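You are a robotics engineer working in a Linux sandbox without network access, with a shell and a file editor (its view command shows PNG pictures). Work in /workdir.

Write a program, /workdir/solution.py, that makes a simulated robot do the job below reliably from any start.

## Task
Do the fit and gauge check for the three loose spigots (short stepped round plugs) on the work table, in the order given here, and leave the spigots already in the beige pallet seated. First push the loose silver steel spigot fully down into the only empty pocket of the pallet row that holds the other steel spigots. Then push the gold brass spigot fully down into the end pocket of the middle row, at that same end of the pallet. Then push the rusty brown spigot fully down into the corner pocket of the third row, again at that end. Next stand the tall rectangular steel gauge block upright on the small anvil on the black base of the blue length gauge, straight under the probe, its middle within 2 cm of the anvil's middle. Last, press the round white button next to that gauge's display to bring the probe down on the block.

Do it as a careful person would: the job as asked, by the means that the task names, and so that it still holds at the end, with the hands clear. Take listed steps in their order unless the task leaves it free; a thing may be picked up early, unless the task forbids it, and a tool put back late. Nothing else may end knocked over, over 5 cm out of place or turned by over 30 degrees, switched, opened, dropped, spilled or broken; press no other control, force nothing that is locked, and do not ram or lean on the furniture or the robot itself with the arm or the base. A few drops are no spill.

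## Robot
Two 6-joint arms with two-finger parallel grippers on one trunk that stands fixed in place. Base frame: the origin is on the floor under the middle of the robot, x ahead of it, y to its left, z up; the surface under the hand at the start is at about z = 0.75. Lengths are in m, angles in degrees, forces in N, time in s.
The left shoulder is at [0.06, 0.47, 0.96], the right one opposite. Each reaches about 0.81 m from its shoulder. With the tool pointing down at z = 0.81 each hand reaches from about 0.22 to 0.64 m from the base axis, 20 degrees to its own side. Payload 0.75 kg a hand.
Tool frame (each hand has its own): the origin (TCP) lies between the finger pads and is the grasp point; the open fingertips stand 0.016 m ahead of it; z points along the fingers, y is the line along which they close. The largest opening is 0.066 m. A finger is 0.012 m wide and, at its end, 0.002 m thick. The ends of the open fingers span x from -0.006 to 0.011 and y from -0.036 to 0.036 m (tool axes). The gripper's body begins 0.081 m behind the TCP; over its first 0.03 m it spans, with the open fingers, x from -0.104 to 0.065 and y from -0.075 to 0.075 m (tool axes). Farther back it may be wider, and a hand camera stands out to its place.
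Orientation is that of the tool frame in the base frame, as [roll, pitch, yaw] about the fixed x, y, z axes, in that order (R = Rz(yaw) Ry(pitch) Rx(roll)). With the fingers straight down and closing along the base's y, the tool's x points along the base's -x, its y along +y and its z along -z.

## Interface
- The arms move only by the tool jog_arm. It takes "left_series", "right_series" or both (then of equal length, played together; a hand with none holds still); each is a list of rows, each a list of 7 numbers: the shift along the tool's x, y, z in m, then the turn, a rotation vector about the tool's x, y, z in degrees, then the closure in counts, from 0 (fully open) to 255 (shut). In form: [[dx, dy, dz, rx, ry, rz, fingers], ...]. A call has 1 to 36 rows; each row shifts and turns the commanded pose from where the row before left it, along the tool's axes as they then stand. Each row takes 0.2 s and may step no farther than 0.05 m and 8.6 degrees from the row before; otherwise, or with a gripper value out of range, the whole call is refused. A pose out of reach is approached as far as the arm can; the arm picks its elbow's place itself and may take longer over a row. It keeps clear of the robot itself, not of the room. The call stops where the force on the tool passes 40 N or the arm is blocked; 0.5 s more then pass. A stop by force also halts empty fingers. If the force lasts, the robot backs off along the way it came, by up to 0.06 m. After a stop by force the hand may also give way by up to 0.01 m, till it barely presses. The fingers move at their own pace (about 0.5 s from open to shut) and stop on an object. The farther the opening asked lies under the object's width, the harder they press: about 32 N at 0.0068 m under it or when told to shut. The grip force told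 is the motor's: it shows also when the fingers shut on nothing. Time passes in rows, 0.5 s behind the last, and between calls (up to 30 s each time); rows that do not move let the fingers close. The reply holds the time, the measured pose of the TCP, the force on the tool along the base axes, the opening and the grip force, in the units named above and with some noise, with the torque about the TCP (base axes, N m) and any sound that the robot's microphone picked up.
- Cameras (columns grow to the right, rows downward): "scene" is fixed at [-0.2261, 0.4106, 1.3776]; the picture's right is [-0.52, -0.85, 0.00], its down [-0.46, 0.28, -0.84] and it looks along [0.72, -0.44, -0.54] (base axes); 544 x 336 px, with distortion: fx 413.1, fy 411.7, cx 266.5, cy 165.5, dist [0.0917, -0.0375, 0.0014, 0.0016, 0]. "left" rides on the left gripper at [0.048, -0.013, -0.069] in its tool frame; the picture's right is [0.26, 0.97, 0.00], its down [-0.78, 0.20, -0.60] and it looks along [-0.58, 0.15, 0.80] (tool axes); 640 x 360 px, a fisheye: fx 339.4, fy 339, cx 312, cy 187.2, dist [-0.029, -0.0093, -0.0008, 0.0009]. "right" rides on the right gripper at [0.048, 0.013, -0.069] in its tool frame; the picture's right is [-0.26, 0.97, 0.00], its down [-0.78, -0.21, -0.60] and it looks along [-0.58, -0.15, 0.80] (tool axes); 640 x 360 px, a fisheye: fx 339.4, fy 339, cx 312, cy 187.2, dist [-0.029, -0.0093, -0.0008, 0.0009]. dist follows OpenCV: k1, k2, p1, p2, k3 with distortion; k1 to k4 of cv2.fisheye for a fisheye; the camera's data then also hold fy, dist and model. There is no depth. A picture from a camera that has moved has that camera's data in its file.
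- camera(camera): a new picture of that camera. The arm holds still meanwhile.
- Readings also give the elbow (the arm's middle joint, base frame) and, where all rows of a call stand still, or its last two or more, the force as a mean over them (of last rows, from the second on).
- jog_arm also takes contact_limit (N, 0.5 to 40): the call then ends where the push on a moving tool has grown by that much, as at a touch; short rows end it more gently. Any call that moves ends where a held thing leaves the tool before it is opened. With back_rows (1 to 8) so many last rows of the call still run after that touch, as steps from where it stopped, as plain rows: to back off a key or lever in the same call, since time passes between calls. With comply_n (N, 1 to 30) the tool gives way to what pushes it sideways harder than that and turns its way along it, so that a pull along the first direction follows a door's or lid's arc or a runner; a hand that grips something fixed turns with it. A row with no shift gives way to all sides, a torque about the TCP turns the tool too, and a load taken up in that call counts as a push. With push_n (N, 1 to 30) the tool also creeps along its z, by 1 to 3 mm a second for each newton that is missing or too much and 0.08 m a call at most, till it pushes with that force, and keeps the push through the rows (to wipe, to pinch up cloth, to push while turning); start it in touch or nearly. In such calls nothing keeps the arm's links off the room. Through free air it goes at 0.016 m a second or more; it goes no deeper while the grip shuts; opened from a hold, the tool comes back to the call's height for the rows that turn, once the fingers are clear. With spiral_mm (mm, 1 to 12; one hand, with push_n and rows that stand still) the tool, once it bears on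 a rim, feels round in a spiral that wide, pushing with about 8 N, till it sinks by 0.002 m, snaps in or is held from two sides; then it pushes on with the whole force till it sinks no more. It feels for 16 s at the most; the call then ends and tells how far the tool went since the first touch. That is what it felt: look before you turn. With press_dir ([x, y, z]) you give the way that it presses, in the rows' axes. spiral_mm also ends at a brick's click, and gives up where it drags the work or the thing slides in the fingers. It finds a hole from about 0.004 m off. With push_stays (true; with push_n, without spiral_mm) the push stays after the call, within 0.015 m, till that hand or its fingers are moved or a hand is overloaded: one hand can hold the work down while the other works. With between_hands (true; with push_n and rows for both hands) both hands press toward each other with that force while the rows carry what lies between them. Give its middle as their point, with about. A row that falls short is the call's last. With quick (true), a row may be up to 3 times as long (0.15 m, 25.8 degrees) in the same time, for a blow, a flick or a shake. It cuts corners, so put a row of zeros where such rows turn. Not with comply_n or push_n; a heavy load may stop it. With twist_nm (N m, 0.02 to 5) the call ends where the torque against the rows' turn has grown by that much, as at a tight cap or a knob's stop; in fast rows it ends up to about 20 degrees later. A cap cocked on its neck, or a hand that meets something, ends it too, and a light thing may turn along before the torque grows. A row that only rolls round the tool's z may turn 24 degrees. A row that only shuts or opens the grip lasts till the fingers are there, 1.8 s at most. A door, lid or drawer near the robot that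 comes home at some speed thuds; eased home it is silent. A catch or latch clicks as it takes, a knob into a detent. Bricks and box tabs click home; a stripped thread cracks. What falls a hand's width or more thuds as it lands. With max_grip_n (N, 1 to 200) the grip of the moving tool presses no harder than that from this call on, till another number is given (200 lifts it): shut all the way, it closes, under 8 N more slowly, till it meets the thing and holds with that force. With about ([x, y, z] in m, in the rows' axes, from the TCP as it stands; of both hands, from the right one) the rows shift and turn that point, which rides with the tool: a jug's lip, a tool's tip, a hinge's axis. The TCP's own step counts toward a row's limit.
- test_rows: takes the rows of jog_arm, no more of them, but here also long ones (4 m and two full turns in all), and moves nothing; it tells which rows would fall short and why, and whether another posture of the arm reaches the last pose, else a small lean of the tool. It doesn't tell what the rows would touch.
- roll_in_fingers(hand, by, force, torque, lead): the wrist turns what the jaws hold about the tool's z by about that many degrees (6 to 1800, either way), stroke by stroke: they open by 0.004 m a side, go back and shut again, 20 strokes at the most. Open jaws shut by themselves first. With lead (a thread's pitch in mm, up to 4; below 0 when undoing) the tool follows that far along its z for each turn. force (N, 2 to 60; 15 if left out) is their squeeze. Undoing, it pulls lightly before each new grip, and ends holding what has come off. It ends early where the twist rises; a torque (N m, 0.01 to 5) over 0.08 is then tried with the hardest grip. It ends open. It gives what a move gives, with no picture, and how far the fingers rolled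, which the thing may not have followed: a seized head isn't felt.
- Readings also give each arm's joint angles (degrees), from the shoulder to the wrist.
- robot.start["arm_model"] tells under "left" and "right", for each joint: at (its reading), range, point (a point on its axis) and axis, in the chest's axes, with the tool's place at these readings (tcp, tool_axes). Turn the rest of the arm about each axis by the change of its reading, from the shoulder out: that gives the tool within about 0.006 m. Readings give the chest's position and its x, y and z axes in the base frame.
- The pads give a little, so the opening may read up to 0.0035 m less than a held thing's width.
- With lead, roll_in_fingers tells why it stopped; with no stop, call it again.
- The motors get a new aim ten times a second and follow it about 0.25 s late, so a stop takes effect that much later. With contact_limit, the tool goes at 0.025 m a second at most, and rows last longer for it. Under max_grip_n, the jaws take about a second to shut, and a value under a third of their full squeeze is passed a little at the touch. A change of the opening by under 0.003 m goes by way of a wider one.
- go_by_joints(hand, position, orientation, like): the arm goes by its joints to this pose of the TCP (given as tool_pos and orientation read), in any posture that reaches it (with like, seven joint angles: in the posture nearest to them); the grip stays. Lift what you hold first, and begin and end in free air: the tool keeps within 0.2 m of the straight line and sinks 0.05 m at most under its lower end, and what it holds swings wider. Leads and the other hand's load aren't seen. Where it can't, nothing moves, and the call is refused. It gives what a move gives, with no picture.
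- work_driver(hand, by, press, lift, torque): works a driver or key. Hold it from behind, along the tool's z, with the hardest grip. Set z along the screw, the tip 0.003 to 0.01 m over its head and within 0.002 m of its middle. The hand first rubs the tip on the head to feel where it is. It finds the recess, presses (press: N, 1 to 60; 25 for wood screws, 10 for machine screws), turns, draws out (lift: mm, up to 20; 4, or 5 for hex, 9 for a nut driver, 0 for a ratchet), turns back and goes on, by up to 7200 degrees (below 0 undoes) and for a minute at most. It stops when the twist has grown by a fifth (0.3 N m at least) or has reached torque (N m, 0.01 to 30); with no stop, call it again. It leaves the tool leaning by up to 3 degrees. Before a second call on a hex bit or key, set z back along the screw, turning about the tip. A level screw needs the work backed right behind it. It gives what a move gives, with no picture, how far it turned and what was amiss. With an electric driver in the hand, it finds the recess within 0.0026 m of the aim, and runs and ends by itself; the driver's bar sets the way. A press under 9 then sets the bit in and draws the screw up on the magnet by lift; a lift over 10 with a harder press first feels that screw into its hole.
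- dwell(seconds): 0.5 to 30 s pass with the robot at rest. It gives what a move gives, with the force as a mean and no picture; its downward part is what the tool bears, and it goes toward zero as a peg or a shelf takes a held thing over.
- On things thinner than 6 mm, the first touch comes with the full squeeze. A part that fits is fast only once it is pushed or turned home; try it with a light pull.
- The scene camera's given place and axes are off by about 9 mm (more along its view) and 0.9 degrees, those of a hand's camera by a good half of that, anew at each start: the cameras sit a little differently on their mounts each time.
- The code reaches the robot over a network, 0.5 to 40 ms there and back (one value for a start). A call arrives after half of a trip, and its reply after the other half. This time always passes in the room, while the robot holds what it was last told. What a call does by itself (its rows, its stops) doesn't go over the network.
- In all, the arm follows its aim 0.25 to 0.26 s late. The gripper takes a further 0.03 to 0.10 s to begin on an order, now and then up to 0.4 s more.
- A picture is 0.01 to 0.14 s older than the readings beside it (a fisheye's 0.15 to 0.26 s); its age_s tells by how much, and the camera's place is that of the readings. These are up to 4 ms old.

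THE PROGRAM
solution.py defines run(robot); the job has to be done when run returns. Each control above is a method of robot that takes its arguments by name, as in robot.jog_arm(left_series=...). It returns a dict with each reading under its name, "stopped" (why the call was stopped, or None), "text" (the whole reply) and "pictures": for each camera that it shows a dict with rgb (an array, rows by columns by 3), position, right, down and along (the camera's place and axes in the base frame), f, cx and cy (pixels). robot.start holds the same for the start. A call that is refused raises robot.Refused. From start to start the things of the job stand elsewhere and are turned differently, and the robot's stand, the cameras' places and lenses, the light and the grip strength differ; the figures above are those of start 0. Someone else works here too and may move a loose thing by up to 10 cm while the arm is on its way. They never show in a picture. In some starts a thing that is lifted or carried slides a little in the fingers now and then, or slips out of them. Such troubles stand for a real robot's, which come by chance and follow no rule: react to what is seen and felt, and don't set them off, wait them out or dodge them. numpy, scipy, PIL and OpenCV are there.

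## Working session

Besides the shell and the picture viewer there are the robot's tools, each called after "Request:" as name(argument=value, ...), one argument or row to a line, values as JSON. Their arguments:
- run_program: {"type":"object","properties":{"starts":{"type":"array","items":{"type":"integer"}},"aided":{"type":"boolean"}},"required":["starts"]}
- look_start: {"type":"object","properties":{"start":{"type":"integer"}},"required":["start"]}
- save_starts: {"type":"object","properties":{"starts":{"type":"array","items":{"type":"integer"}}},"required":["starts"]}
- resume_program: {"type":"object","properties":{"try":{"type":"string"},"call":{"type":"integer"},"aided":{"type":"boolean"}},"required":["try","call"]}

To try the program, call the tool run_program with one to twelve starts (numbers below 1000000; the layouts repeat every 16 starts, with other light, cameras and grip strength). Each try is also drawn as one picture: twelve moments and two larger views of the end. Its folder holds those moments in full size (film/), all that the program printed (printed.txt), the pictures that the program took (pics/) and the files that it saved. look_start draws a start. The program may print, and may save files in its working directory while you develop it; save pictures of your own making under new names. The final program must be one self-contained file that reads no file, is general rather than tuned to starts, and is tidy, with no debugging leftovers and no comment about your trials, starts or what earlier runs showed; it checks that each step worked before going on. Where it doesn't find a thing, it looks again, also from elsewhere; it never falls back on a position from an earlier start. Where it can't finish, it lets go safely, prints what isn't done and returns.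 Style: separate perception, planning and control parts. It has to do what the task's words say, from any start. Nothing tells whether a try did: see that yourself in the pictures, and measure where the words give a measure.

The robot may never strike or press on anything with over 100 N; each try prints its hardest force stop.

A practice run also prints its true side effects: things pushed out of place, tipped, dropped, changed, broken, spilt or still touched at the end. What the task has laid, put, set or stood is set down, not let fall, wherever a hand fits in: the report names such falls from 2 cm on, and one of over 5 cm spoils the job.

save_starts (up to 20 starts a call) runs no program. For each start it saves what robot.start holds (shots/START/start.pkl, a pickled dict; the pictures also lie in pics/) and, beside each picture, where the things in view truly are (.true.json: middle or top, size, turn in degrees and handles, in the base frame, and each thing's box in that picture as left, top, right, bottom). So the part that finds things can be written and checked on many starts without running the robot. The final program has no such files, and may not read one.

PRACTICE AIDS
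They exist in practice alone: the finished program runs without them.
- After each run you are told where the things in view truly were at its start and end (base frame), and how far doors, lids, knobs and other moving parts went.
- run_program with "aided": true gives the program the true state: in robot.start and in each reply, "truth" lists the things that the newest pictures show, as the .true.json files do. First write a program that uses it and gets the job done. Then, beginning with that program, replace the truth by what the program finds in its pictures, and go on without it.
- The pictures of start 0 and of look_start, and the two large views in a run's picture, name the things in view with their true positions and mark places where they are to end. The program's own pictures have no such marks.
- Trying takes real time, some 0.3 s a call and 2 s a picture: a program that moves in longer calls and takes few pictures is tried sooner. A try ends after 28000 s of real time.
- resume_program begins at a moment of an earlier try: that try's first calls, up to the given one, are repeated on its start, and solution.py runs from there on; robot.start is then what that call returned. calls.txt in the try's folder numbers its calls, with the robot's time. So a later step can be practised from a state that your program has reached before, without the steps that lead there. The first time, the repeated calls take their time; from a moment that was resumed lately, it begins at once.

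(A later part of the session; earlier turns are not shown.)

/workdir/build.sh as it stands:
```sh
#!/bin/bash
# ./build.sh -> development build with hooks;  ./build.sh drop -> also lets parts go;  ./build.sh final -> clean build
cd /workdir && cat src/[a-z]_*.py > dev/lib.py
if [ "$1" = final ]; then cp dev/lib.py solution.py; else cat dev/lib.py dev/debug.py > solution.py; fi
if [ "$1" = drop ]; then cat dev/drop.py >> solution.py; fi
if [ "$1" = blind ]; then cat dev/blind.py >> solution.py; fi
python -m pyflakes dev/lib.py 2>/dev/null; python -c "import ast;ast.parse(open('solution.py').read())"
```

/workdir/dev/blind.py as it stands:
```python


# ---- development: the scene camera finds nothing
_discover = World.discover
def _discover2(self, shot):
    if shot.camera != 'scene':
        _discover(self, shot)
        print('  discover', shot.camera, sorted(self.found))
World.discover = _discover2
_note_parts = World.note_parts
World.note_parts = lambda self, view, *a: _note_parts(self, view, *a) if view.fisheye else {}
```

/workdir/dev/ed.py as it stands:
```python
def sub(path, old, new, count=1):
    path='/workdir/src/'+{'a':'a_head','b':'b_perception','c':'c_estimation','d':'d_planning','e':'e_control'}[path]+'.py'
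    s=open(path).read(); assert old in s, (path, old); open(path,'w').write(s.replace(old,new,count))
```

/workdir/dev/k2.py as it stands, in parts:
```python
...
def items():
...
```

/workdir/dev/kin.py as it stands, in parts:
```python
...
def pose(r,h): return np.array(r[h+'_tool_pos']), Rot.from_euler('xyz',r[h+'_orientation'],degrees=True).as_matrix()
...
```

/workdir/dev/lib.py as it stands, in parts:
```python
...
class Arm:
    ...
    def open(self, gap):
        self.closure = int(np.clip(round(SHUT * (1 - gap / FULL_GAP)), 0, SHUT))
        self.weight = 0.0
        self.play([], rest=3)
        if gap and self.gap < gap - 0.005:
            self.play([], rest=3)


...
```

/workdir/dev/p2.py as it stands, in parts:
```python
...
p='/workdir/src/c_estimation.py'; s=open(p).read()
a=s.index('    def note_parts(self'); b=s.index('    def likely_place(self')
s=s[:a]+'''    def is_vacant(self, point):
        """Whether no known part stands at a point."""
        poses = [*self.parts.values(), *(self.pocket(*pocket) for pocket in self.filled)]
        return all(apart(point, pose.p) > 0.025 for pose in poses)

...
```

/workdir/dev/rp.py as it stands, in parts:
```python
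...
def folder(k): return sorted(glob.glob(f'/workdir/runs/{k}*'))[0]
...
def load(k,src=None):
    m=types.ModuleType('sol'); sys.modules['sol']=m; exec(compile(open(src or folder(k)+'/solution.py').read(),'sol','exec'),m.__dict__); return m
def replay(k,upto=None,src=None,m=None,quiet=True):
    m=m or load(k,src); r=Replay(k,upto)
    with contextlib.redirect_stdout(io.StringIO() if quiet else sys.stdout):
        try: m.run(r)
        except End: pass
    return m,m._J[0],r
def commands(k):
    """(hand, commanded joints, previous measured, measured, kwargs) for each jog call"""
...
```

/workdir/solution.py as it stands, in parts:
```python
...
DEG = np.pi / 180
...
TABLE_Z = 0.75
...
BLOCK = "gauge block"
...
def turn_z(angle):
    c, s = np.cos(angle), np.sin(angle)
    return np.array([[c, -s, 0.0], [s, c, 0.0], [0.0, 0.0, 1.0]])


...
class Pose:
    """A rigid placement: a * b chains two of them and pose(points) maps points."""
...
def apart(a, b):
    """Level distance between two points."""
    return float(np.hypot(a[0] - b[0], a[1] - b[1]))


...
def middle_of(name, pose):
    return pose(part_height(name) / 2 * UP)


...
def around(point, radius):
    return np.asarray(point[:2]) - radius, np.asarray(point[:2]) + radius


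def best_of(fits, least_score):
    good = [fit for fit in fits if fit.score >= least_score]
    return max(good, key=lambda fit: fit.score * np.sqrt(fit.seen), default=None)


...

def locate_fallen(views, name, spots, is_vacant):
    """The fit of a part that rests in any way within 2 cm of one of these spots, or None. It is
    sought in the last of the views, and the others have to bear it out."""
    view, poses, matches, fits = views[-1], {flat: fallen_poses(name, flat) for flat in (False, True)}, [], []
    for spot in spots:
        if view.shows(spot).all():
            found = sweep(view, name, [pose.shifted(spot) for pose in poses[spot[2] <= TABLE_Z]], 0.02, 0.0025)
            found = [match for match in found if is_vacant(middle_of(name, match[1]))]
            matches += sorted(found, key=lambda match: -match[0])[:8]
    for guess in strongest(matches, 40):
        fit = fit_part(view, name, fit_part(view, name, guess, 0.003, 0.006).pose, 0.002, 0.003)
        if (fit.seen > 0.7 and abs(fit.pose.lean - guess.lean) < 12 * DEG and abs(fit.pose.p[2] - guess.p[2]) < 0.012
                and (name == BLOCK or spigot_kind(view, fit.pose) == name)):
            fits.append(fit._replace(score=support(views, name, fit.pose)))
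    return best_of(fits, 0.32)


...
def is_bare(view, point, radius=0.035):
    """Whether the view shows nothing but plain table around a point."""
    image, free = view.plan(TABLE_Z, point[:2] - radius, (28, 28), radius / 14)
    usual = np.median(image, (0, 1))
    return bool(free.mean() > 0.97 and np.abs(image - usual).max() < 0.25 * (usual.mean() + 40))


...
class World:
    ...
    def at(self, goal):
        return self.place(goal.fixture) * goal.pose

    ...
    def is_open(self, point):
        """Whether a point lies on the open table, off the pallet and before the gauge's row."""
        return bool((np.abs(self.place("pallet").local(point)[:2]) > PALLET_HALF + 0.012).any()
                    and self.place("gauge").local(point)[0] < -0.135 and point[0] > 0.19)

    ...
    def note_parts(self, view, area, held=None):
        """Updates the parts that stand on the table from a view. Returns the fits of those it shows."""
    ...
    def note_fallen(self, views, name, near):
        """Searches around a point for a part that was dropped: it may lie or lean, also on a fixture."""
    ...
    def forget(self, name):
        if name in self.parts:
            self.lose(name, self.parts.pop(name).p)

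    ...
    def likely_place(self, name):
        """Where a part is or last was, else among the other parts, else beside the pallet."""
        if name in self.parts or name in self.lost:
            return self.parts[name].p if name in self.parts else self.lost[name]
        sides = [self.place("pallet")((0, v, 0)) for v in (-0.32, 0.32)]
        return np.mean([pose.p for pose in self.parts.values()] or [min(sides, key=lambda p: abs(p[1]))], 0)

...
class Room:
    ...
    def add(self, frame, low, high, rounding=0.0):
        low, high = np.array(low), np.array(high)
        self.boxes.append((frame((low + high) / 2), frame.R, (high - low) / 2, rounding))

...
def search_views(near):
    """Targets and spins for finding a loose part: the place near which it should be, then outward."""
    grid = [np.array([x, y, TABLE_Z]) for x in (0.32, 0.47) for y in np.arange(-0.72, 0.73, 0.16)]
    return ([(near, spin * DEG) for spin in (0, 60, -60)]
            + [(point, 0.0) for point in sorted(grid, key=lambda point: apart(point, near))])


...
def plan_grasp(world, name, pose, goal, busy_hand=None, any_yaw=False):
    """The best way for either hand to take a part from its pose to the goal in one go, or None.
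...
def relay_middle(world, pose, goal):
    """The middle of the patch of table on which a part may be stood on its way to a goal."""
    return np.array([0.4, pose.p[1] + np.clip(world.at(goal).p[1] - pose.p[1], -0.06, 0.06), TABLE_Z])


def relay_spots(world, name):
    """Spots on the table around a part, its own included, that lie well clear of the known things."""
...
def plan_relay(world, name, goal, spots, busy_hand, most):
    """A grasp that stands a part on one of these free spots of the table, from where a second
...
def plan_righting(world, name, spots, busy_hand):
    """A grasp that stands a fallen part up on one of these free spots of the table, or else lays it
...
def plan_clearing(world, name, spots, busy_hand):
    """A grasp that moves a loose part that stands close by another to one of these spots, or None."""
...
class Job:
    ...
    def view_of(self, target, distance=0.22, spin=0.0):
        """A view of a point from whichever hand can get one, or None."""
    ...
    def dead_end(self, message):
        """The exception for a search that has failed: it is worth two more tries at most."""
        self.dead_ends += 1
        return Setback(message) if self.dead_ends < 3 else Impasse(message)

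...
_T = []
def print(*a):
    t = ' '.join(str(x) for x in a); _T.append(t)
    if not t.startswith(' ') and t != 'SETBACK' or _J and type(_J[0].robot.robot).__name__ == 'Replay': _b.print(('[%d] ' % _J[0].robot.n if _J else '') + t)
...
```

View /workdir/v/m.png

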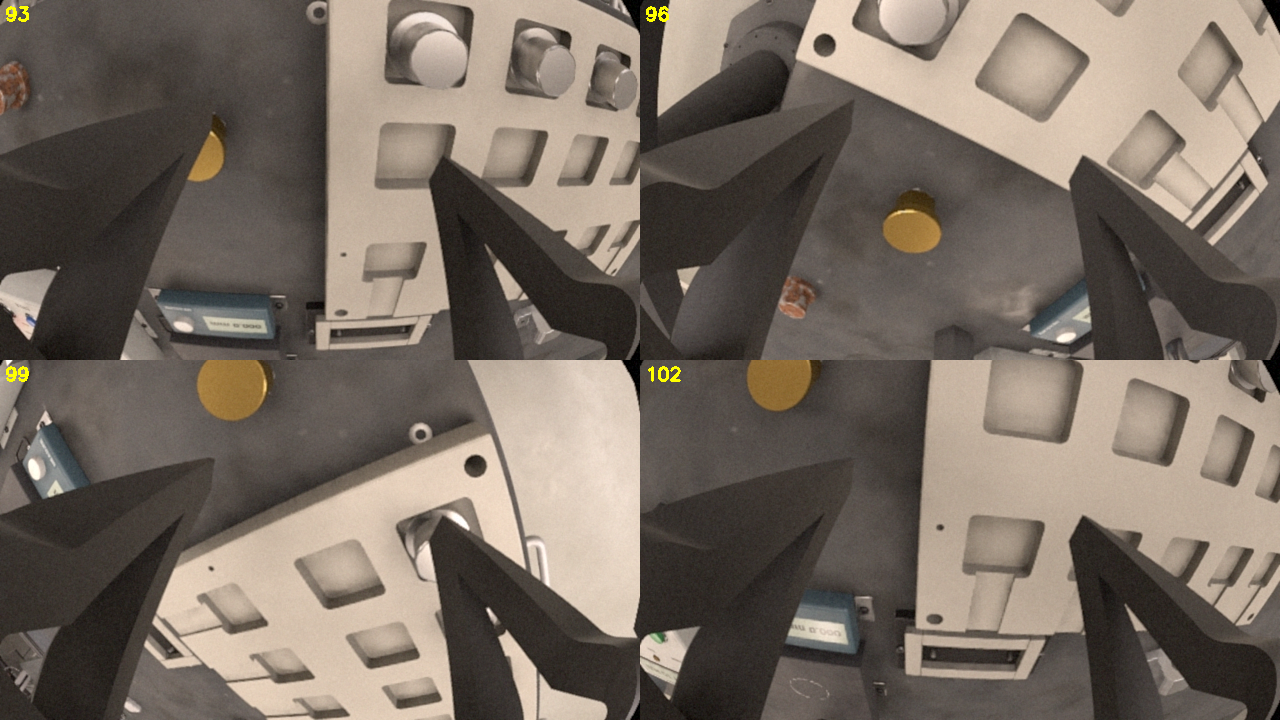

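```bash
cd /workdir/dev && python - <<'E'
from ed import sub
sub('b','''    """The fit of a part that rests in any way within 2 cm of one of these spots, or None. It is
    sought in the last of the views, and the others have to bear it out."""''','''    """The fit of a part that rests in any way within 2 cm of one of these spots, or None. It is
    sought in the last of the views, and its score tells how well they all bear it out."""''')
sub('b','return best_of(fits, 0.32)','return best_of(fits, 0.2)')
sub('c','''        """Searches around a point for a part that was dropped: it may lie or lean, also on a fixture."""''',
'''        """Searches around a point for a part that was dropped: it may lie or lean, also on a fixture.
        Returns the place of a sighting that needs another look, if there is one."""''')
sub('c','''        if fit:
            self.parts[name] = fit.pose if fit.pose.lean > 7 * DEG else Pose(fit.pose.p, turn_z(fit.pose.yaw))
            self.confirmed.add(name)
        elif standing:
            self.parts[name] = standing
            if len(views) < 3:
                self.confirmed.discard(name)
''','''        if fit and fit.score > 0.32:
            self.parts[name] = fit.pose if fit.pose.lean > 7 * DEG else Pose(fit.pose.p, turn_z(fit.pose.yaw))
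            self.confirmed.add(name)
        elif standing:
            self.parts[name] = standing
            if len(views) < 3:
                self.confirmed.discard(name)
        return middle_of(name, fit.pose) if fit and name not in self.confirmed else None
''')
sub('d','''    """Targets and spins for finding a loose part: the place near which it should be, then outward."""
    grid = [np.array([x, y, TABLE_Z]) for x in (0.32, 0.47) for y in np.arange(-0.72, 0.73, 0.16)]
    return ([(near, spin * DEG) for spin in (0, 60, -60)]
            + [(point, 0.0) for point in sorted(grid, key=lambda point: apart(point, near))])
''','''    """Targets, distances and spins for finding a loose part: the place near which it should be,
    then outward from higher up."""
    grid = [np.array([x, y, TABLE_Z]) for x in (0.32, 0.47) for y in np.arange(-0.72, 0.73, 0.16)]
    return ([(near, 0.22, spin * DEG) for spin in (0, 60, -60)]
            + [(point, 0.3, 0.0) for point in sorted(grid, key=lambda point: apart(point, near))])
''')
sub('d','''                          ((0.07, -0.8, 0), (0.4, -0.3, 0.4))):                 # press
''','''                          ((-0.55, -0.9, 0), (0.07, -0.6, 0.12)),               # vice and tools
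                          ((0.07, -0.8, 0), (0.4, -0.3, 0.4))):                 # press
''')
sub('d','''def relay_middle(world, pose, goal):
    """The middle of the patch of table on which a part may be stood on its way to a goal."""
    return np.array([0.4, pose.p[1] + np.clip(world.at(goal).p[1] - pose.p[1], -0.06, 0.06), TABLE_Z])
''','''def relay_patches(world, pose, goal):
    """The middles of the patches of table on which a part may be stood on its way to a goal."""
    toward = np.clip(world.at(goal).p[1] - pose.p[1], -0.06, 0.06)
    patches = [np.array([0.4, pose.p[1] + y, TABLE_Z]) for y in (toward, -0.14, 0.14)]
    return patches[:1] + [patch for patch in patches[1:] if world.is_open(patch)]
''')
sub('d','''def plan_press(world''','''def plan_detour(world, name, goal, spots, busy_hand, direct):
    """A grasp that puts a part on one of these spots, if that is better than the direct grasp; else
    the direct grasp, if there is one; else one that moves a part out of the way; or None."""
    if world.parts[name].lies:
        grasp = plan_righting(world, name, spots, busy_hand)
    else:
        grasp = plan_relay(world, name, goal, spots, busy_hand, direct.cost - 0.7 if direct else np.inf)
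    return grasp or direct or plan_clearing(world, name, spots, busy_hand)


def plan_press(world''')
sub('e','''    def find(self, name):
        """Looks for a loose part, first from three sides where it last was, then all over the table."""
        world, views = self.world, []
        for target, spin in search_views(world.likely_place(name)):
            view = None if name in world.confirmed else self.view_of(target, spin=spin)
            if view:
                views.append(view)
                fit = world.note_parts(view, around(target, 0.2)).get(name)
                if name in world.disturbed and (not fit or fit.score < 0.6):
                    world.note_fallen(views, name, target)
''','''    def look_for(self, name, views, target, distance=0.22, spin=0.0):
        """Adds a view of a point to the search for a part. Returns the place of a doubtful sighting."""
        view = self.view_of(target, distance, spin)
        if view:
            views.append(view)
            fit = self.world.note_parts(view, around(target, 0.2)).get(name)
            if name in self.world.disturbed and (not fit or fit.score < 0.6):
                return self.world.note_fallen(views, name, target)
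        return None

    def find(self, name):
        """Looks for a loose part, first from three sides where it last was, then all over the table."""
        world, views = self.world, []
        for target, distance, spin in search_views(world.likely_place(name)):
            sighting = None if name in world.confirmed else self.look_for(name, views, target, distance, spin)
            if sighting is not None and apart(sighting, target) > 0.03:
                self.look_for(name, views, sighting)
''')
sub('e','''        grasp = None if pose.lies else plan_grasp(world, name, pose, goal, self.arm.hand)
        if grasp is None or grasp.cost > (5 if name == BLOCK else 3):
            view = self.view_of(relay_middle(world, pose, goal), 0.3)
            spots = [spot for spot in relay_spots(world, name)
                     if apart(spot, middle_of(name, pose)) < 0.001 or view and is_bare(view, spot)]
            if pose.lies:
                grasp = plan_righting(world, name, spots, self.arm.hand)
            else:
                most = grasp.cost - 0.7 if grasp else np.inf
                grasp = plan_relay(world, name, goal, spots, self.arm.hand, most) or grasp
            grasp = grasp or plan_clearing(world, name, spots, self.arm.hand)
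        if grasp is None:
            world.forget(name)
            raise self.dead_end(f"no hand can bring the {name} to its place")
        return grasp
''','''        direct = None if pose.lies else plan_grasp(world, name, pose, goal, self.arm.hand)
        if direct and direct.cost <= (5 if name == BLOCK else 3):
            return direct
        views = []
        for patch in relay_patches(world, pose, goal):
            views.append(self.view_of(patch, 0.3))
            spots = [spot for spot in relay_spots(world, name) if apart(spot, middle_of(name, pose)) < 0.001
                     or any(view and is_bare(view, spot) for view in views)]
            grasp = plan_detour(world, name, goal, spots, self.arm.hand, direct)
            if grasp:
                return grasp
        world.forget(name)
        raise self.dead_end(f"no hand can bring the {name} to its place")
''')
E
cd /workdir && ./build.sh drop && cat dev/blind.py >> solution.py && awk 'length>120{print FILENAME": "FNR": "length}' src/*.py; cd dev; cat > t8.py <<'E'
from rp import *
m,j,r=replay('018_start73',upto=97,src='/workdir/solution.py',quiet=True)
print([t for t in m._T[-12:] if 'locate_fallen' in t or 'left]' in t])
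E
python t8.py 2>&1 | tail -3 | cut -c1-600; cat fg.py | head -40
```

```text
['  [89 left]', '  [93 left]', '  locate_fallen None', '  [96 left]', "  locate_fallen ('0.29 1.00', array([0.3995, 0.2964, 0.7786]), 180, array([-0.0008,  0.0001, -1.    ]))"]
from fe import *
sel={'013_start10':[70,73,87,90,118,131,144,157,171,181],'013_start28':[64,67,73,77,104,94,130],'013_start19':[69,72,85,95,116,129],'011_start8':[139,142,150],'012_start2':[64,67,79,90,105,135],'012_start10':[170,173,177]}
bo=L.best_of; keep=[]
def b(f,s):
    if s==.32: keep[:]=f
    return bo(f,s)
L.best_of=b
for k in sys.argv[1:]:
    vs=[]
    for o in data(k):
        if o['n'] not in sel[k]: continue
        v=view_of(o); vs=vs[-2:]+[v]; w=world_of(k,o); n=o['name']; c=np.array(o['truth']['centre'])
        d=v.pose.R@L.unit(np.array([0,-.2,1.])); near=v.pose.p+d*(L.TABLE_Z-v.pose.p[2])/d[2]
        if L.apart(near,c)<.16: near=(near+c)/2
        t=time.time(); w.note_fallen(vs,n,near); t=time.time()-t
        ok=lambda f: np.linalg.norm(middle(n,f.pose)-c)<.013 and abs(f.pose.lean/L.DEG-o['truth']['tilt'])<12
        T=max([f for f in keep if ok(f)],key=lambda f:f.score,default=None); F=max([f for f in keep if not ok(f)],key=lambda f:f.score,default=None)
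        print(k[4:],o['n'],'T',T and '%.2f'%T.score,'F',F and ('%.2f'%F.score,int(np.linalg.norm(middle(n,F.pose)-c)*1e3),round(F.pose.lean/L.DEG)),end=' | ')
    print()
```

Request:
run_program(
  starts=[73,75,81,84,86,92],
  aided=true,
)

```text
start 73: the program ran to its end; ended at 741 s after 318 calls; force stops 0; side effects: none; picture: runs/019_start73/film.png
truly, at the start (base frame, m): steel spigot middle [0.44, 0.299, 0.765], turned 3.0 degrees; fifth front pallet pocket top [0.335, 0.43, 0.767], turned -90.0 degrees; brass spigot middle [0.369, 0.271, 0.765], turned 146.0 degrees; fifth middle pallet pocket top [0.403, 0.43, 0.767], turned -90.0 degrees; rusty spigot middle [0.336, 0.131, 0.765], turned -90.0 degrees; fifth back pallet pocket top [0.497, 0.43, 0.767], turned -90.0 degrees; gauge block middle [0.517, 0.143, 0.775], turned -20.0 degrees; gauge anvil top [0.7, 0.265, 0.785], turned -90.0 degrees; white measure button middle [0.606, 0.23, 0.776], slid to -0.0 (shut 0.0, open 0.004); steel spigot middle [0.335, 0.502, 0.783], turned -90.0 degrees; steel spigot middle [0.335, 0.574, 0.783], turned -90.0 degrees; parts pallet middle [0.435, 0.574, 0.765], turned -90.0 degrees; steel spigot middle [0.335, 0.646, 0.783], turned -90.0 degrees; blue cycle button middle [0.615, -0.005, 0.814], slid to -0.0 (shut 0.0, open 0.004); red stop button middle [0.615, 0.05, 0.814], slid to -0.0 (shut 0.0, open 0.004); hatch switch middle [0.615, -0.075, 0.822], turned to 0.0 degrees (shut 0.0, open 90.0)
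truly, at the end (base frame, m): steel spigot middle [0.336, 0.43, 0.783], turned 4.0 degrees; fifth front pallet pocket top [0.335, 0.43, 0.767], turned -90.0 degrees; brass spigot middle [0.404, 0.431, 0.783], turned -26.0 degrees; fifth middle pallet pocket top [0.403, 0.43, 0.767], turned -90.0 degrees; rusty spigot middle [0.5, 0.431, 0.783], turned -86.0 degrees; fifth back pallet pocket top [0.497, 0.43, 0.767], turned -90.0 degrees; gauge block middle [0.7, 0.259, 0.81], turned 132.0 degrees; gauge anvil top [0.7, 0.265, 0.785], turned -90.0 degrees; white measure button middle [0.606, 0.23, 0.776], slid to -0.0 (shut 0.0, open 0.004); vice jaw middle [0.289, -0.44, 0.82], slid to 0.0 (shut 0.0, open 0.08); vice screw bar middle [0.215, -0.44, 0.796], turned to 0.0 degrees (shut 0.0, open 200.0); steel spigot middle [0.335, 0.502, 0.783], turned -90.0 degrees; steel spigot middle [0.335, 0.574, 0.783], turned -90.0 degrees; steel spigot middle [0.335, 0.646, 0.783], turned -90.0 degrees; parts pallet middle [0.435, 0.574, 0.765], turned -90.0 degrees; steel spigot middle [0.335, 0.718, 0.783], turned -90.0 degrees
truly, parts that move: white measure button slides from 0 (shut) to 4 (open) mm: -0 at the start, -0 to 3.6 on the way, -0 at the end; blue cycle button slides from 0 (shut) to 4 (open) mm: -0 at the start, -0 to -0 on the way, -0 at the end; red stop button slides from 0 (shut) to 4 (open) mm: -0 at the start, -0 to -0 on the way, -0 at the end; hatch switch turns from 0 (shut) to 90 (open) degrees: 0 at the start, 0 to 0 on the way, 0 at the end; green wheel button slides from 0 (shut) to 4 (open) mm: -0 at the start, -0 to -0 on the way, -0 at the end; chuck switch turns from 0 (shut) to 90 (open) degrees: 0 at the start, 0 to 0 on the way, 0 at the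 end; press ram slides from 0 (shut) to 73 (open) mm: -0 at the start, -0 to -0 on the way, -0 at the end; vice jaw slides from 0 (shut) to 80 (open) mm: 0 at the start, 0 to 0 on the way, 0 at the end
[51] Setback: the steel spigot has moved.
[90] DROP brass spigot 7 mm before the edge
[93] Setback: dropped for the test.
[136] Setback: no hand can bring the brass spigot to its place.
[236] DROP gauge block 7 mm before the edge
[239] Setback: dropped for the test.
[317] The job is done.
[318] calls 318 cpu 145 wall 1516

start 75: the program ran to its end; ended at 1378 s after 545 calls; force stops 0; side effects: none; picture: runs/019_start75/film.png
truly, at the start (base frame, m): steel spigot middle [0.464, 0.14, 0.765], turned -110.0 degrees; fifth front pallet pocket top [0.335, 0.323, 0.767], turned -90.0 degrees; brass spigot middle [0.302, 0.172, 0.765], turned 11.0 degrees; fifth middle pallet pocket top [0.403, 0.323, 0.767], turned -90.0 degrees; rusty spigot middle [0.312, 0.046, 0.765], turned 8.0 degrees; fifth back pallet pocket top [0.497, 0.323, 0.767], turned -90.0 degrees; gauge block middle [0.4, 0.178, 0.775], turned -153.0 degrees; gauge anvil top [0.7, 0.165, 0.785], turned -90.0 degrees; white measure button middle [0.606, 0.13, 0.776], slid to -0.0 (shut 0.0, open 0.004); steel spigot middle [0.335, 0.467, 0.783], turned -90.0 degrees; steel spigot middle [0.335, 0.395, 0.783], turned -90.0 degrees; parts pallet middle [0.435, 0.467, 0.765], turned -90.0 degrees; steel spigot middle [0.335, 0.539, 0.783], turned -90.0 degrees; steel spigot middle [0.335, 0.611, 0.783], turned -90.0 degrees; green wheel button middle [0.615, 0.005, 0.814], slid to -0.0 (shut 0.0, open 0.004); red stop button middle [0.615, -0.05, 0.814], slid to -0.0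 (shut 0.0, open 0.004)
truly, at the end (base frame, m): steel spigot middle [0.338, 0.322, 0.783], turned -110.0 degrees; fifth front pallet pocket top [0.335, 0.323, 0.767], turned -90.0 degrees; brass spigot middle [0.405, 0.322, 0.783], turned 14.0 degrees; fifth middle pallet pocket top [0.403, 0.323, 0.767], turned -90.0 degrees; rusty spigot middle [0.499, 0.324, 0.783], turned -83.0 degrees; fifth back pallet pocket top [0.497, 0.323, 0.767], turned -90.0 degrees; gauge block middle [0.7, 0.162, 0.81], turned 84.0 degrees; gauge anvil top [0.7, 0.165, 0.785], turned -90.0 degrees; white measure button middle [0.606, 0.13, 0.776], slid to -0.0 (shut 0.0, open 0.004); vice jaw middle [0.289, -0.54, 0.82], slid to 0.0 (shut 0.0, open 0.08); vice screw bar middle [0.215, -0.54, 0.796], turned to 0.0 degrees (shut 0.0, open 200.0); steel spigot middle [0.335, 0.467, 0.783], turned -90.0 degrees; steel spigot middle [0.335, 0.395, 0.783], turned -90.0 degrees; steel spigot middle [0.335, 0.539, 0.783], turned -90.0 degrees; steel spigot middle [0.335, 0.611, 0.783], turned -90.0 degrees; parts pallet middle [0.435, 0.467, 0.765], turned -90.0 degrees
truly, parts that move: white measure button slides from 0 (shut) to 4 (open) mm: -0 at the start, -0 to 4 on the way, -0 at the end; green wheel button slides from 0 (shut) to 4 (open) mm: -0 at the start, -0 to -0 on the way, -0 at the end; red stop button slides from 0 (shut) to 4 (open) mm: -0 at the start, -0 to -0 on the way, -0 at the end; blue cycle button slides from 0 (shut) to 4 (open) mm: -0 at the start, -0 to -0 on the way, -0 at the end; hatch switch turns from 0 (shut) to 90 (open) degrees: 0 at the start, 0 to 0 on the way, 0 at the end; chuck switch turns from 0 (shut) to 90 (open) degrees: 0 at the start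, 0 to 0 on the way, 0 at the end; vice jaw slides from 0 (shut) to 80 (open) mm: 0 at the start, 0 to 0 on the way, 0 at the end; vice screw bar turns from 0 (shut) to 200 (open) degrees: 0 at the start, 0 to 0 on the way, 0 at the end
[109] DROP rusty spigot 11 mm before the edge
[112] Setback: dropped for the test.
[176] Setback: something stands too close to the rusty spigot.
[214] Setback: something stands too close to the rusty spigot.
[252] Setback: something stands too close to the rusty spigot.
[260] Setback: something stands too close to the rusty spigot.
[276] Setback: the gauge block has moved.
[318] Setback: something stands too close to the rusty spigot.
[332] Setback: the rusty spigot isn't where it was.
[431] DROP gauge block 11 mm before the edge
[434] Setback: dropped for the test.
[542] The job is done.
[545] calls 545 cpu 266 wall 2772

start 81: the program ran to its end; ended at 1138 s after 450 calls; force stops 0; side effects: none; picture: runs/019_start81/film.png
truly, at the start (base frame, m): steel spigot middle [0.41, -0.165, 0.765], turned 154.0 degrees; fifth front pallet pocket top [0.285, -0.005, 0.767], turned -90.0 degrees; brass spigot middle [0.27, -0.147, 0.765], turned -161.0 degrees; fifth middle pallet pocket top [0.353, -0.005, 0.767], turned -90.0 degrees; rusty spigot middle [0.342, -0.22, 0.765], turned -98.0 degrees; fifth back pallet pocket top [0.447, -0.005, 0.767], turned -90.0 degrees; gauge block middle [0.482, -0.256, 0.775], turned -163.0 degrees; gauge anvil top [0.65, -0.285, 0.785], turned -90.0 degrees; white measure button middle [0.556, -0.32, 0.776], slid to -0.0 (shut 0.0, open 0.004); steel spigot middle [0.285, 0.067, 0.783], turned -90.0 degrees; steel spigot middle [0.285, 0.139, 0.783], turned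 -90.0 degrees; parts pallet middle [0.385, 0.139, 0.765], turned -90.0 degrees; steel spigot middle [0.285, 0.211, 0.783], turned -90.0 degrees; gauge probe middle [0.65, -0.285, 0.975], slid to 0.0 (shut 0.0, open 0.11); steel spigot middle [0.285, 0.283, 0.783], turned -90.0 degrees; second table drawer middle [0.37, 0.073, 0.63], slid to 0.0 (shut 0.0, open 0.34)
truly, at the end (base frame, m): steel spigot middle [0.285, -0.004, 0.783], turned 152.0 degrees; fifth front pallet pocket top [0.285, -0.005, 0.767], turned -90.0 degrees; brass spigot middle [0.35, -0.005, 0.783], turned -108.0 degrees; fifth middle pallet pocket top [0.353, -0.005, 0.767], turned -90.0 degrees; rusty spigot middle [0.448, -0.003, 0.783], turned -122.0 degrees; fifth back pallet pocket top [0.447, -0.005, 0.767], turned -90.0 degrees; gauge block middle [0.648, -0.284, 0.81], turned -102.0 degrees; gauge anvil top [0.65, -0.285, 0.785], turned -90.0 degrees; white measure button middle [0.556, -0.32, 0.776], slid to -0.0 (shut 0.0, open 0.004); steel spigot middle [0.285, 0.283, 0.783], turned -90.0 degrees; steel spigot middle [0.285, 0.211, 0.783], turned -90.0 degrees; green wheel button middle [0.565, -0.445, 0.814], slid to -0.0 (shut 0.0, open 0.004); red stop button middle [0.565, -0.5, 0.814], slid to -0.0 (shut 0.0, open 0.004); blue cycle button middle [0.565, -0.555, 0.814], slid to -0.0 (shut 0.0, open 0.004); hatch switch middle [0.565, -0.625, 0.822], turned to 0.0 degrees (shut 0.0, open 90.0); gauge probe middle [0.65, -0.285, 0.975], slid to 0.0 (shut 0.0, open 0.11)
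truly, parts that move: white measure button slides from 0 (shut) to 4 (open) mm: -0 at the start, -0 to 3.8 on the way, -0 at the end; gauge probe slides from 0 (shut) to 110 (open) mm: 0 at the start, 0 to 39.7 on the way, 0 at the end; second table drawer slides from 0 (shut) to 340 (open) mm: 0 at the start, 0 to 0 on the way, 0 at the end; green wheel button slides from 0 (shut) to 4 (open) mm: -0 at the start, -0 to -0 on the way, -0 at the end; red stop button slides from 0 (shut) to 4 (open) mm: -0 at the start, -0 to -0 on the way, -0 at the end; hatch switch turns from 0 (shut) to 90 (open) degrees: 0 at the start, 0 to 0 on the way, 0 at the end; blue cycle button slides from 0 (shut) to 4 (open) mm: -0 at the start, -0 to -0 on the way, -0 at the end; first table drawer slides from 0 (shut) to 340 (open) mm: 0 at the start, 0 to 0 on the way, 0 at the end
[121] DROP brass spigot -0 mm before the edge
[124] Setback: dropped for the test.
[160] Setback: something stands too close to the brass spigot.
[172] Setback: something stands too close to the brass spigot.
[332] DROP gauge block 0 mm before the edge
[335] Setback: dropped for the test.
[355] Setback: the gauge block isn't where it was.
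[375] Setback: the gauge block isn't where it was.
[449] The job is done.
[450] calls 450 cpu 239 wall 2287

start 84: the program ran to its end; ended at 146 s after 28 calls; force stops 3, the hardest at 40 N; side effects: none; picture: runs/019_start84/film.png
truly, at the start (base frame, m): steel spigot middle [0.351, -0.204, 0.765], turned 165.0 degrees; fifth front pallet pocket top [0.285, -0.024, 0.767], turned -90.0 degrees; brass spigot middle [0.295, -0.119, 0.765], turned 26.0 degrees; fifth middle pallet pocket top [0.353, -0.024, 0.767], turned -90.0 degrees; rusty spigot middle [0.277, -0.245, 0.765], turned -119.0 degrees; fifth back pallet pocket top [0.447, -0.024, 0.767], turned -90.0 degrees; gauge block middle [0.306, -0.325, 0.775], turned -152.0 degrees; gauge anvil top [0.65, -0.285, 0.785], turned -90.0 degrees; white measure button middle [0.556, -0.32, 0.776], slid to -0.0 (shut 0.0, open 0.004); steel spigot middle [0.285, 0.048, 0.783], turned -90.0 degrees; steel spigot middle [0.285, 0.12, 0.783], turned -90.0 degrees; parts pallet middle [0.385, 0.12, 0.765], turned -90.0 degrees; gauge probe middle [0.65, -0.285, 0.975], slid to 0.0 (shut 0.0, open 0.11); steel spigot middle [0.285, 0.192, 0.783], turned -90.0 degrees; green wheel button middle [0.565, -0.445, 0.814], slid to -0.0 (shut 0.0, open 0.004); red stop button middle [0.565, -0.5, 0.814], slid to -0.0 (shut 0.0, open 0.004)
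truly, at the end (base frame, m): steel spigot middle [0.351, -0.204, 0.765], turned 165.0 degrees; fifth front pallet pocket top [0.285, -0.024, 0.767], turned -90.0 degrees; brass spigot middle [0.295, -0.119, 0.765], turned 26.0 degrees; fifth middle pallet pocket top [0.353, -0.024, 0.767], turned -90.0 degrees; rusty spigot middle [0.277, -0.245, 0.765], turned -119.0 degrees; fifth back pallet pocket top [0.447, -0.024, 0.767], turned -90.0 degrees; gauge block middle [0.306, -0.325, 0.775], turned -152.0 degrees; gauge anvil top [0.65, -0.285, 0.785], turned -90.0 degrees; white measure button middle [0.556, -0.32, 0.776], slid to -0.0 (shut 0.0, open 0.004); gauge probe middle [0.65, -0.285, 0.975], slid to 0.0 (shut 0.0, open 0.11); green wheel button middle [0.565, -0.445, 0.814], slid to -0.0 (shut 0.0, open 0.004); red stop button middle [0.565, -0.5, 0.814], slid to -0.0 (shut 0.0, open 0.004); blue cycle button middle [0.565, -0.555, 0.814], slid to -0.0 (shut 0.0, open 0.004); steel spigot middle [0.285, 0.264, 0.783], turned -90.0 degrees; yellow reset button middle [0.624, -0.555, 0.814], slid to -0.0 (shut 0.0, open 0.004); hatch switch middle [0.565, -0.625, 0.822], turned to 0.0 degrees (shut 0.0, open 90.0)
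truly, parts that move: white measure button slides from 0 (shut) to 4 (open) mm: -0 at the start, -0 to -0 on the way, -0 at the end; gauge probe slides from 0 (shut) to 110 (open) mm: 0 at the start, 0 to 0 on the way, 0 at the end; green wheel button slides from 0 (shut) to 4 (open) mm: -0 at the start, -0 to -0 on the way, -0 at the end; red stop button slides from 0 (shut) to 4 (open) mm: -0 at the start, -0 to -0 on the way, -0 at the end; blue cycle button slides from 0 (shut) to 4 (open) mm: -0 at the start, -0 to -0 on the way, -0 at the end; yellow reset button slides from 0 (shut) to 4 (open) mm: -0 at the start, -0 to -0 on the way, -0 at the end; hatch switch turns from 0 (shut) to 90 (open) degrees: 0 at the start, 0 to 0 on the way, 0 at the end
[2] Setback: the left arm stopped (stopped in row 5 (left hand): the force on the tool passed its limit at 40 N (the readings are from after the stop); the commanded pose is now the measured one).
[5] Setback: the left arm stopped (stopped in row 10 (left hand): the force on the tool passed its limit at 40 N (the readings are from after the stop); the commanded pose is now the measured one).
[8] Setback: the left arm stopped (stopped in row 21 (left hand): the force on the tool passed its limit at 40 N (the readings are from after the stop); the commanded pose is now the measured one).
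[9] Giving up: there were too many setbacks. Not done: find the things, seat the steel spigot, seat the brass spigot, seat the rusty spigot, stand the gauge block on the anvil, press the gauge's button.
[28] calls 28 cpu 2 wall 208

start 86: the program ran to its end; ended at 997 s after 380 calls; force stops 0; side effects: none; picture: runs/019_start86/film.png
truly, at the start (base frame, m): steel spigot middle [0.477, -0.063, 0.765], turned -87.0 degrees; fifth front pallet pocket top [0.335, 0.071, 0.767], turned -90.0 degrees; brass spigot middle [0.387, -0.093, 0.765], turned 9.0 degrees; fifth middle pallet pocket top [0.403, 0.071, 0.767], turned -90.0 degrees; rusty spigot middle [0.318, -0.126, 0.765], turned -173.0 degrees; fifth back pallet pocket top [0.497, 0.071, 0.767], turned -90.0 degrees; gauge block middle [0.445, -0.249, 0.775], turned -116.0 degrees; gauge anvil top [0.7, -0.185, 0.785], turned -90.0 degrees; white measure button middle [0.606, -0.22, 0.776], slid to -0.0 (shut 0.0, open 0.004); steel spigot middle [0.335, 0.143, 0.783], turned -90.0 degrees; steel spigot middle [0.335, 0.215, 0.783], turned -90.0 degrees; parts pallet middle [0.435, 0.215, 0.765], turned -90.0 degrees; steel spigot middle [0.335, 0.287, 0.783], turned -90.0 degrees; steel spigot middle [0.335, 0.359, 0.783], turned -90.0 degrees; second table drawer middle [0.42, 0.173, 0.63], slid to 0.0 (shut 0.0, open 0.34); gauge probe middle [0.7, -0.185, 0.975], slid to 0.0 (shut 0.0, open 0.11)
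truly, at the end (base frame, m): steel spigot middle [0.337, 0.074, 0.783], turned -81.0 degrees; fifth front pallet pocket top [0.335, 0.071, 0.767], turned -90.0 degrees; brass spigot middle [0.404, 0.072, 0.783], turned 36.0 degrees; fifth middle pallet pocket top [0.403, 0.071, 0.767], turned -90.0 degrees; rusty spigot middle [0.5, 0.074, 0.783], turned 20.0 degrees; fifth back pallet pocket top [0.497, 0.071, 0.767], turned -90.0 degrees; gauge block middle [0.699, -0.186, 0.81], turned 4.0 degrees; gauge anvil top [0.7, -0.185, 0.785], turned -90.0 degrees; white measure button middle [0.606, -0.22, 0.776], slid to -0.0 (shut 0.0, open 0.004); steel spigot middle [0.335, 0.359, 0.783], turned -90.0 degrees; steel spigot middle [0.335, 0.287, 0.783], turned -90.0 degrees; steel spigot middle [0.335, 0.215, 0.783], turned -90.0 degrees; hatch switch middle [0.615, -0.525, 0.822], turned to 0.0 degrees (shut 0.0, open 90.0); blue cycle button middle [0.615, -0.455, 0.814], slid to -0.0 (shut 0.0, open 0.004)
truly, parts that move: white measure button slides from 0 (shut) to 4 (open) mm: -0 at the start, -0 to 4 on the way, -0 at the end; second table drawer slides from 0 (shut) to 340 (open) mm: 0 at the start, 0 to 0 on the way, 0 at the end; gauge probe slides from 0 (shut) to 110 (open) mm: 0 at the start, 0 to 45.5 on the way, 0 at the end; green wheel button slides from 0 (shut) to 4 (open) mm: -0 at the start, -0 to -0 on the way, -0 at the end; red stop button slides from 0 (shut) to 4 (open) mm: -0 at the start, -0 to -0 on the way, -0 at the end; blue cycle button slides from 0 (shut) to 4 (open) mm: -0 at the start, -0 to -0 on the way, -0 at the end; third table drawer slides from 0 (shut) to 340 (open) mm: 0 at the start, 0 to 0 on the way, 0 at the end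; yellow reset button slides from 0 (shut) to 4 (open) mm: -0 at the start, -0 to -0 on the way, -0 at the end
[122] DROP rusty spigot 12 mm before the edge
[125] Setback: dropped for the test.
[235] Setback: the gauge block has moved.
[241] Setback: the gauge block isn't where it was.
[259] DROP gauge block 11 mm before the edge
[264] Setback: dropped for the test.
[375] The job is done.
[380] calls 380 cpu 129 wall 1922

start 92: the program ran to its end; ended at 1190 s after 398 calls; force stops 0; side effects: gauge block tipped; gauge block was dropped, not set down; gauge block was let fall 6 cm into its place; picture: runs/019_start92/film.png
truly, at the start (base frame, m): steel spigot middle [0.403, -0.332, 0.765], turned 105.0 degrees; fifth front pallet pocket top [0.276, -0.167, 0.767], turned -91.0 degrees; brass spigot middle [0.297, -0.266, 0.765], turned -180.0 degrees; fifth middle pallet pocket top [0.344, -0.168, 0.767], turned -91.0 degrees; rusty spigot middle [0.287, -0.353, 0.765], turned 75.0 degrees; fifth back pallet pocket top [0.438, -0.17, 0.767], turned -91.0 degrees; gauge block middle [0.481, -0.368, 0.775], turned 31.0 degrees; gauge anvil top [0.65, -0.285, 0.785], turned -90.0 degrees; white measure button middle [0.556, -0.32, 0.776], slid to -0.0 (shut 0.0, open 0.004); steel spigot middle [0.281, -0.023, 0.783], turned -91.0 degrees; steel spigot middle [0.281, 0.049, 0.783], turned -91.0 degrees; steel spigot middle [0.275, -0.095, 0.783], turned -89.0 degrees; steel spigot middle [0.282, 0.122, 0.783], turned -92.0 degrees; parts pallet middle [0.38, -0.025, 0.765], turned -91.0 degrees; green wheel button middle [0.565, -0.445, 0.814], slid to -0.0 (shut 0.0, open 0.004); red stop button middle [0.565, -0.5, 0.814],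 slid to -0.0 (shut 0.0, open 0.004)
truly, at the end (base frame, m): steel spigot middle [0.279, -0.164, 0.783], turned -178.0 degrees; fifth front pallet pocket top [0.276, -0.167, 0.767], turned -91.0 degrees; brass spigot middle [0.346, -0.168, 0.783], turned 177.0 degrees; fifth middle pallet pocket top [0.344, -0.168, 0.767], turned -91.0 degrees; rusty spigot middle [0.441, -0.168, 0.783], turned 74.0 degrees; fifth back pallet pocket top [0.438, -0.17, 0.767], turned -91.0 degrees; gauge block middle [0.454, -0.245, 0.765], turned 85.0 degrees; gauge anvil top [0.65, -0.285, 0.785], turned -90.0 degrees; white measure button middle [0.556, -0.32, 0.776], slid to -0.0 (shut 0.0, open 0.004); green wheel button middle [0.565, -0.445, 0.814], slid to -0.0 (shut 0.0, open 0.004); red stop button middle [0.565, -0.5, 0.814], slid to -0.0 (shut 0.0, open 0.004); blue cycle button middle [0.565, -0.555, 0.814], slid to -0.0 (shut 0.0, open 0.004); hatch switch middle [0.565, -0.625, 0.822], turned to 0.0 degrees (shut 0.0, open 90.0); gauge probe middle [0.65, -0.285, 0.975], slid to 0.0 (shut 0.0, open 0.11)
truly, parts that move: white measure button slides from 0 (shut) to 4 (open) mm: -0 at the start, -0 to -0 on the way, -0 at the end; green wheel button slides from 0 (shut) to 4 (open) mm: -0 at the start, -0 to -0 on the way, -0 at the end; red stop button slides from 0 (shut) to 4 (open) mm: -0 at the start, -0 to -0 on the way, -0 at the end; blue cycle button slides from 0 (shut) to 4 (open) mm: -0 at the start, -0 to -0 on the way, -0 at the end; gauge probe slides from 0 (shut) to 110 (open) mm: 0 at the start, 0 to 0 on the way, 0 at the end; hatch switch turns from 0 (shut) to 90 (open) degrees: 0 at the start, 0 to 0 on the way, 0 at the end; yellow reset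 button slides from 0 (shut) to 4 (open) mm: -0 at the start, -0 to -0 on the way, -0 at the end; chuck switch turns from 0 (shut) to 90 (open) degrees: 0 at the start, 0 to 0 on the way, 0 at the end
[127] Setback: the right arm stopped (stopped in row 7 (right hand): the held thing left the tool; the commanded pose is now the measured one).
[144] DROP steel spigot 11 mm before the edge
[147] Setback: dropped for the test.
[272] Setback: the rusty spigot has moved.
[310] Setback: the right arm stopped (stopped in row 12 (right hand): the held thing left the tool; the commanded pose is now the measured one).
[357] DROP gauge block 10 mm before the edge
[360] Setback: dropped for the test.
[371] Setback: no hand can bring the gauge block to its place.
[384] Setback: no hand can bring the gauge block to its place.
[397] Giving up: no hand can bring the gauge block to its place. Not done: stand the gauge block on the anvil, press the gauge's button.
[398] calls 398 cpu 429 wall 2439
```

```bash
cd /workdir/dev && cat ../runs/019_start84/trace.txt | cut -c1-200 | head -30; python - <<'E'
from rp import *
start,log=pickle.load(open(folder('019_start84')+'/log.pkl','rb'))
for h in('left','right'): print(h,start[h+'_tool_pos'],start[h+'_orientation'],start[h+'_joint angles'],start[h+'_ft_force'])
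for i,(k,kw,r) in enumerate(log[:12]):
    print(i+1,k,{a:(len(b) if a.endswith('series') else b) for a,b in kw.items() if a in('left_series','right_series','hand','camera')},r.get('clock'),r['left_tool_pos'],r['left_joint angles'],r['left_ft_force'],r['left_torque'],(r['stopped'] or '')[:30])
for c in commands('019_start84')[:4]: print(c['i'],np.degrees(c['before']).round(1),'->',np.degrees(c['path'][-1]).round(1),len(c['path']))
E
```

```text
Setback: the left arm stopped (stopped in row 5 (left hand): the force on the tool passed its limit at 40 N (the readings are from after the stop); the commanded pose is now the measured one).
SETBACK
  [3 left]
Setback: the left arm stopped (stopped in row 10 (left hand): the force on the tool passed its limit at 40 N (the readings are from after the stop); the commanded pose is now the measured one).
SETBACK
  [6 left]
Setback: the left arm stopped (stopped in row 21 (left hand): the force on the tool passed its limit at 40 N (the readings are from after the stop); the commanded pose is now the measured one).
SETBACK
  [9 left]
Giving up: there were too many setbacks. Not done: find the things, seat the steel spigot, seat the brass spigot, seat the rusty spigot, stand the gauge block on the anvil, press the gauge's button.
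    [28] drive l n=39 head [ 1 -1  1  0 -1  1] err [ 0.07 -0.04  0.2  -0.3   0.04 -0.07] mm [-0.8 -0.8 -0.9] F [11.0, -2.3, 9.0]
calls 28 cpu 2 wall 208
left [0.2892, -0.0163, 1.0035] [179.2, -0.3, 179.9] [64.8, 42.7, 0.0, 35.1, 0.0, 103.0, 64.6] [2.8, -4.2, 3.0]
right [0.3833, -0.3803, 1.0601] [-179.8, -0.5, -179.9] [15.6, -4.2, 0.0, 94.9, -0.1, 89.9, 15.4] [-0.7, -0.4, 0.0]
1 go_by_joints {'hand': 'left'} 0.9 [0.2893, -0.0164, 1.004] [64.8, 42.7, 0.0, 35.1, 0.0, 103.0, 64.6] [-8.3, 15.2, -8.0] [-0.3, -0.16, 0.01] 
2 jog_arm {'left_series': 36} 2.6 [0.293, -0.0155, 1.0043] [64.4, 42.4, 0.0, 35.5, 0.0, 102.5, 64.3] [10.9, -21.4, 9.1] [0.43, 0.13, 0.04] stopped in row 5 (left hand): Traceback (most recent call last):
  File "<stdin>", line 5, in <module>
KeyError: 'left_tool_pos'
```

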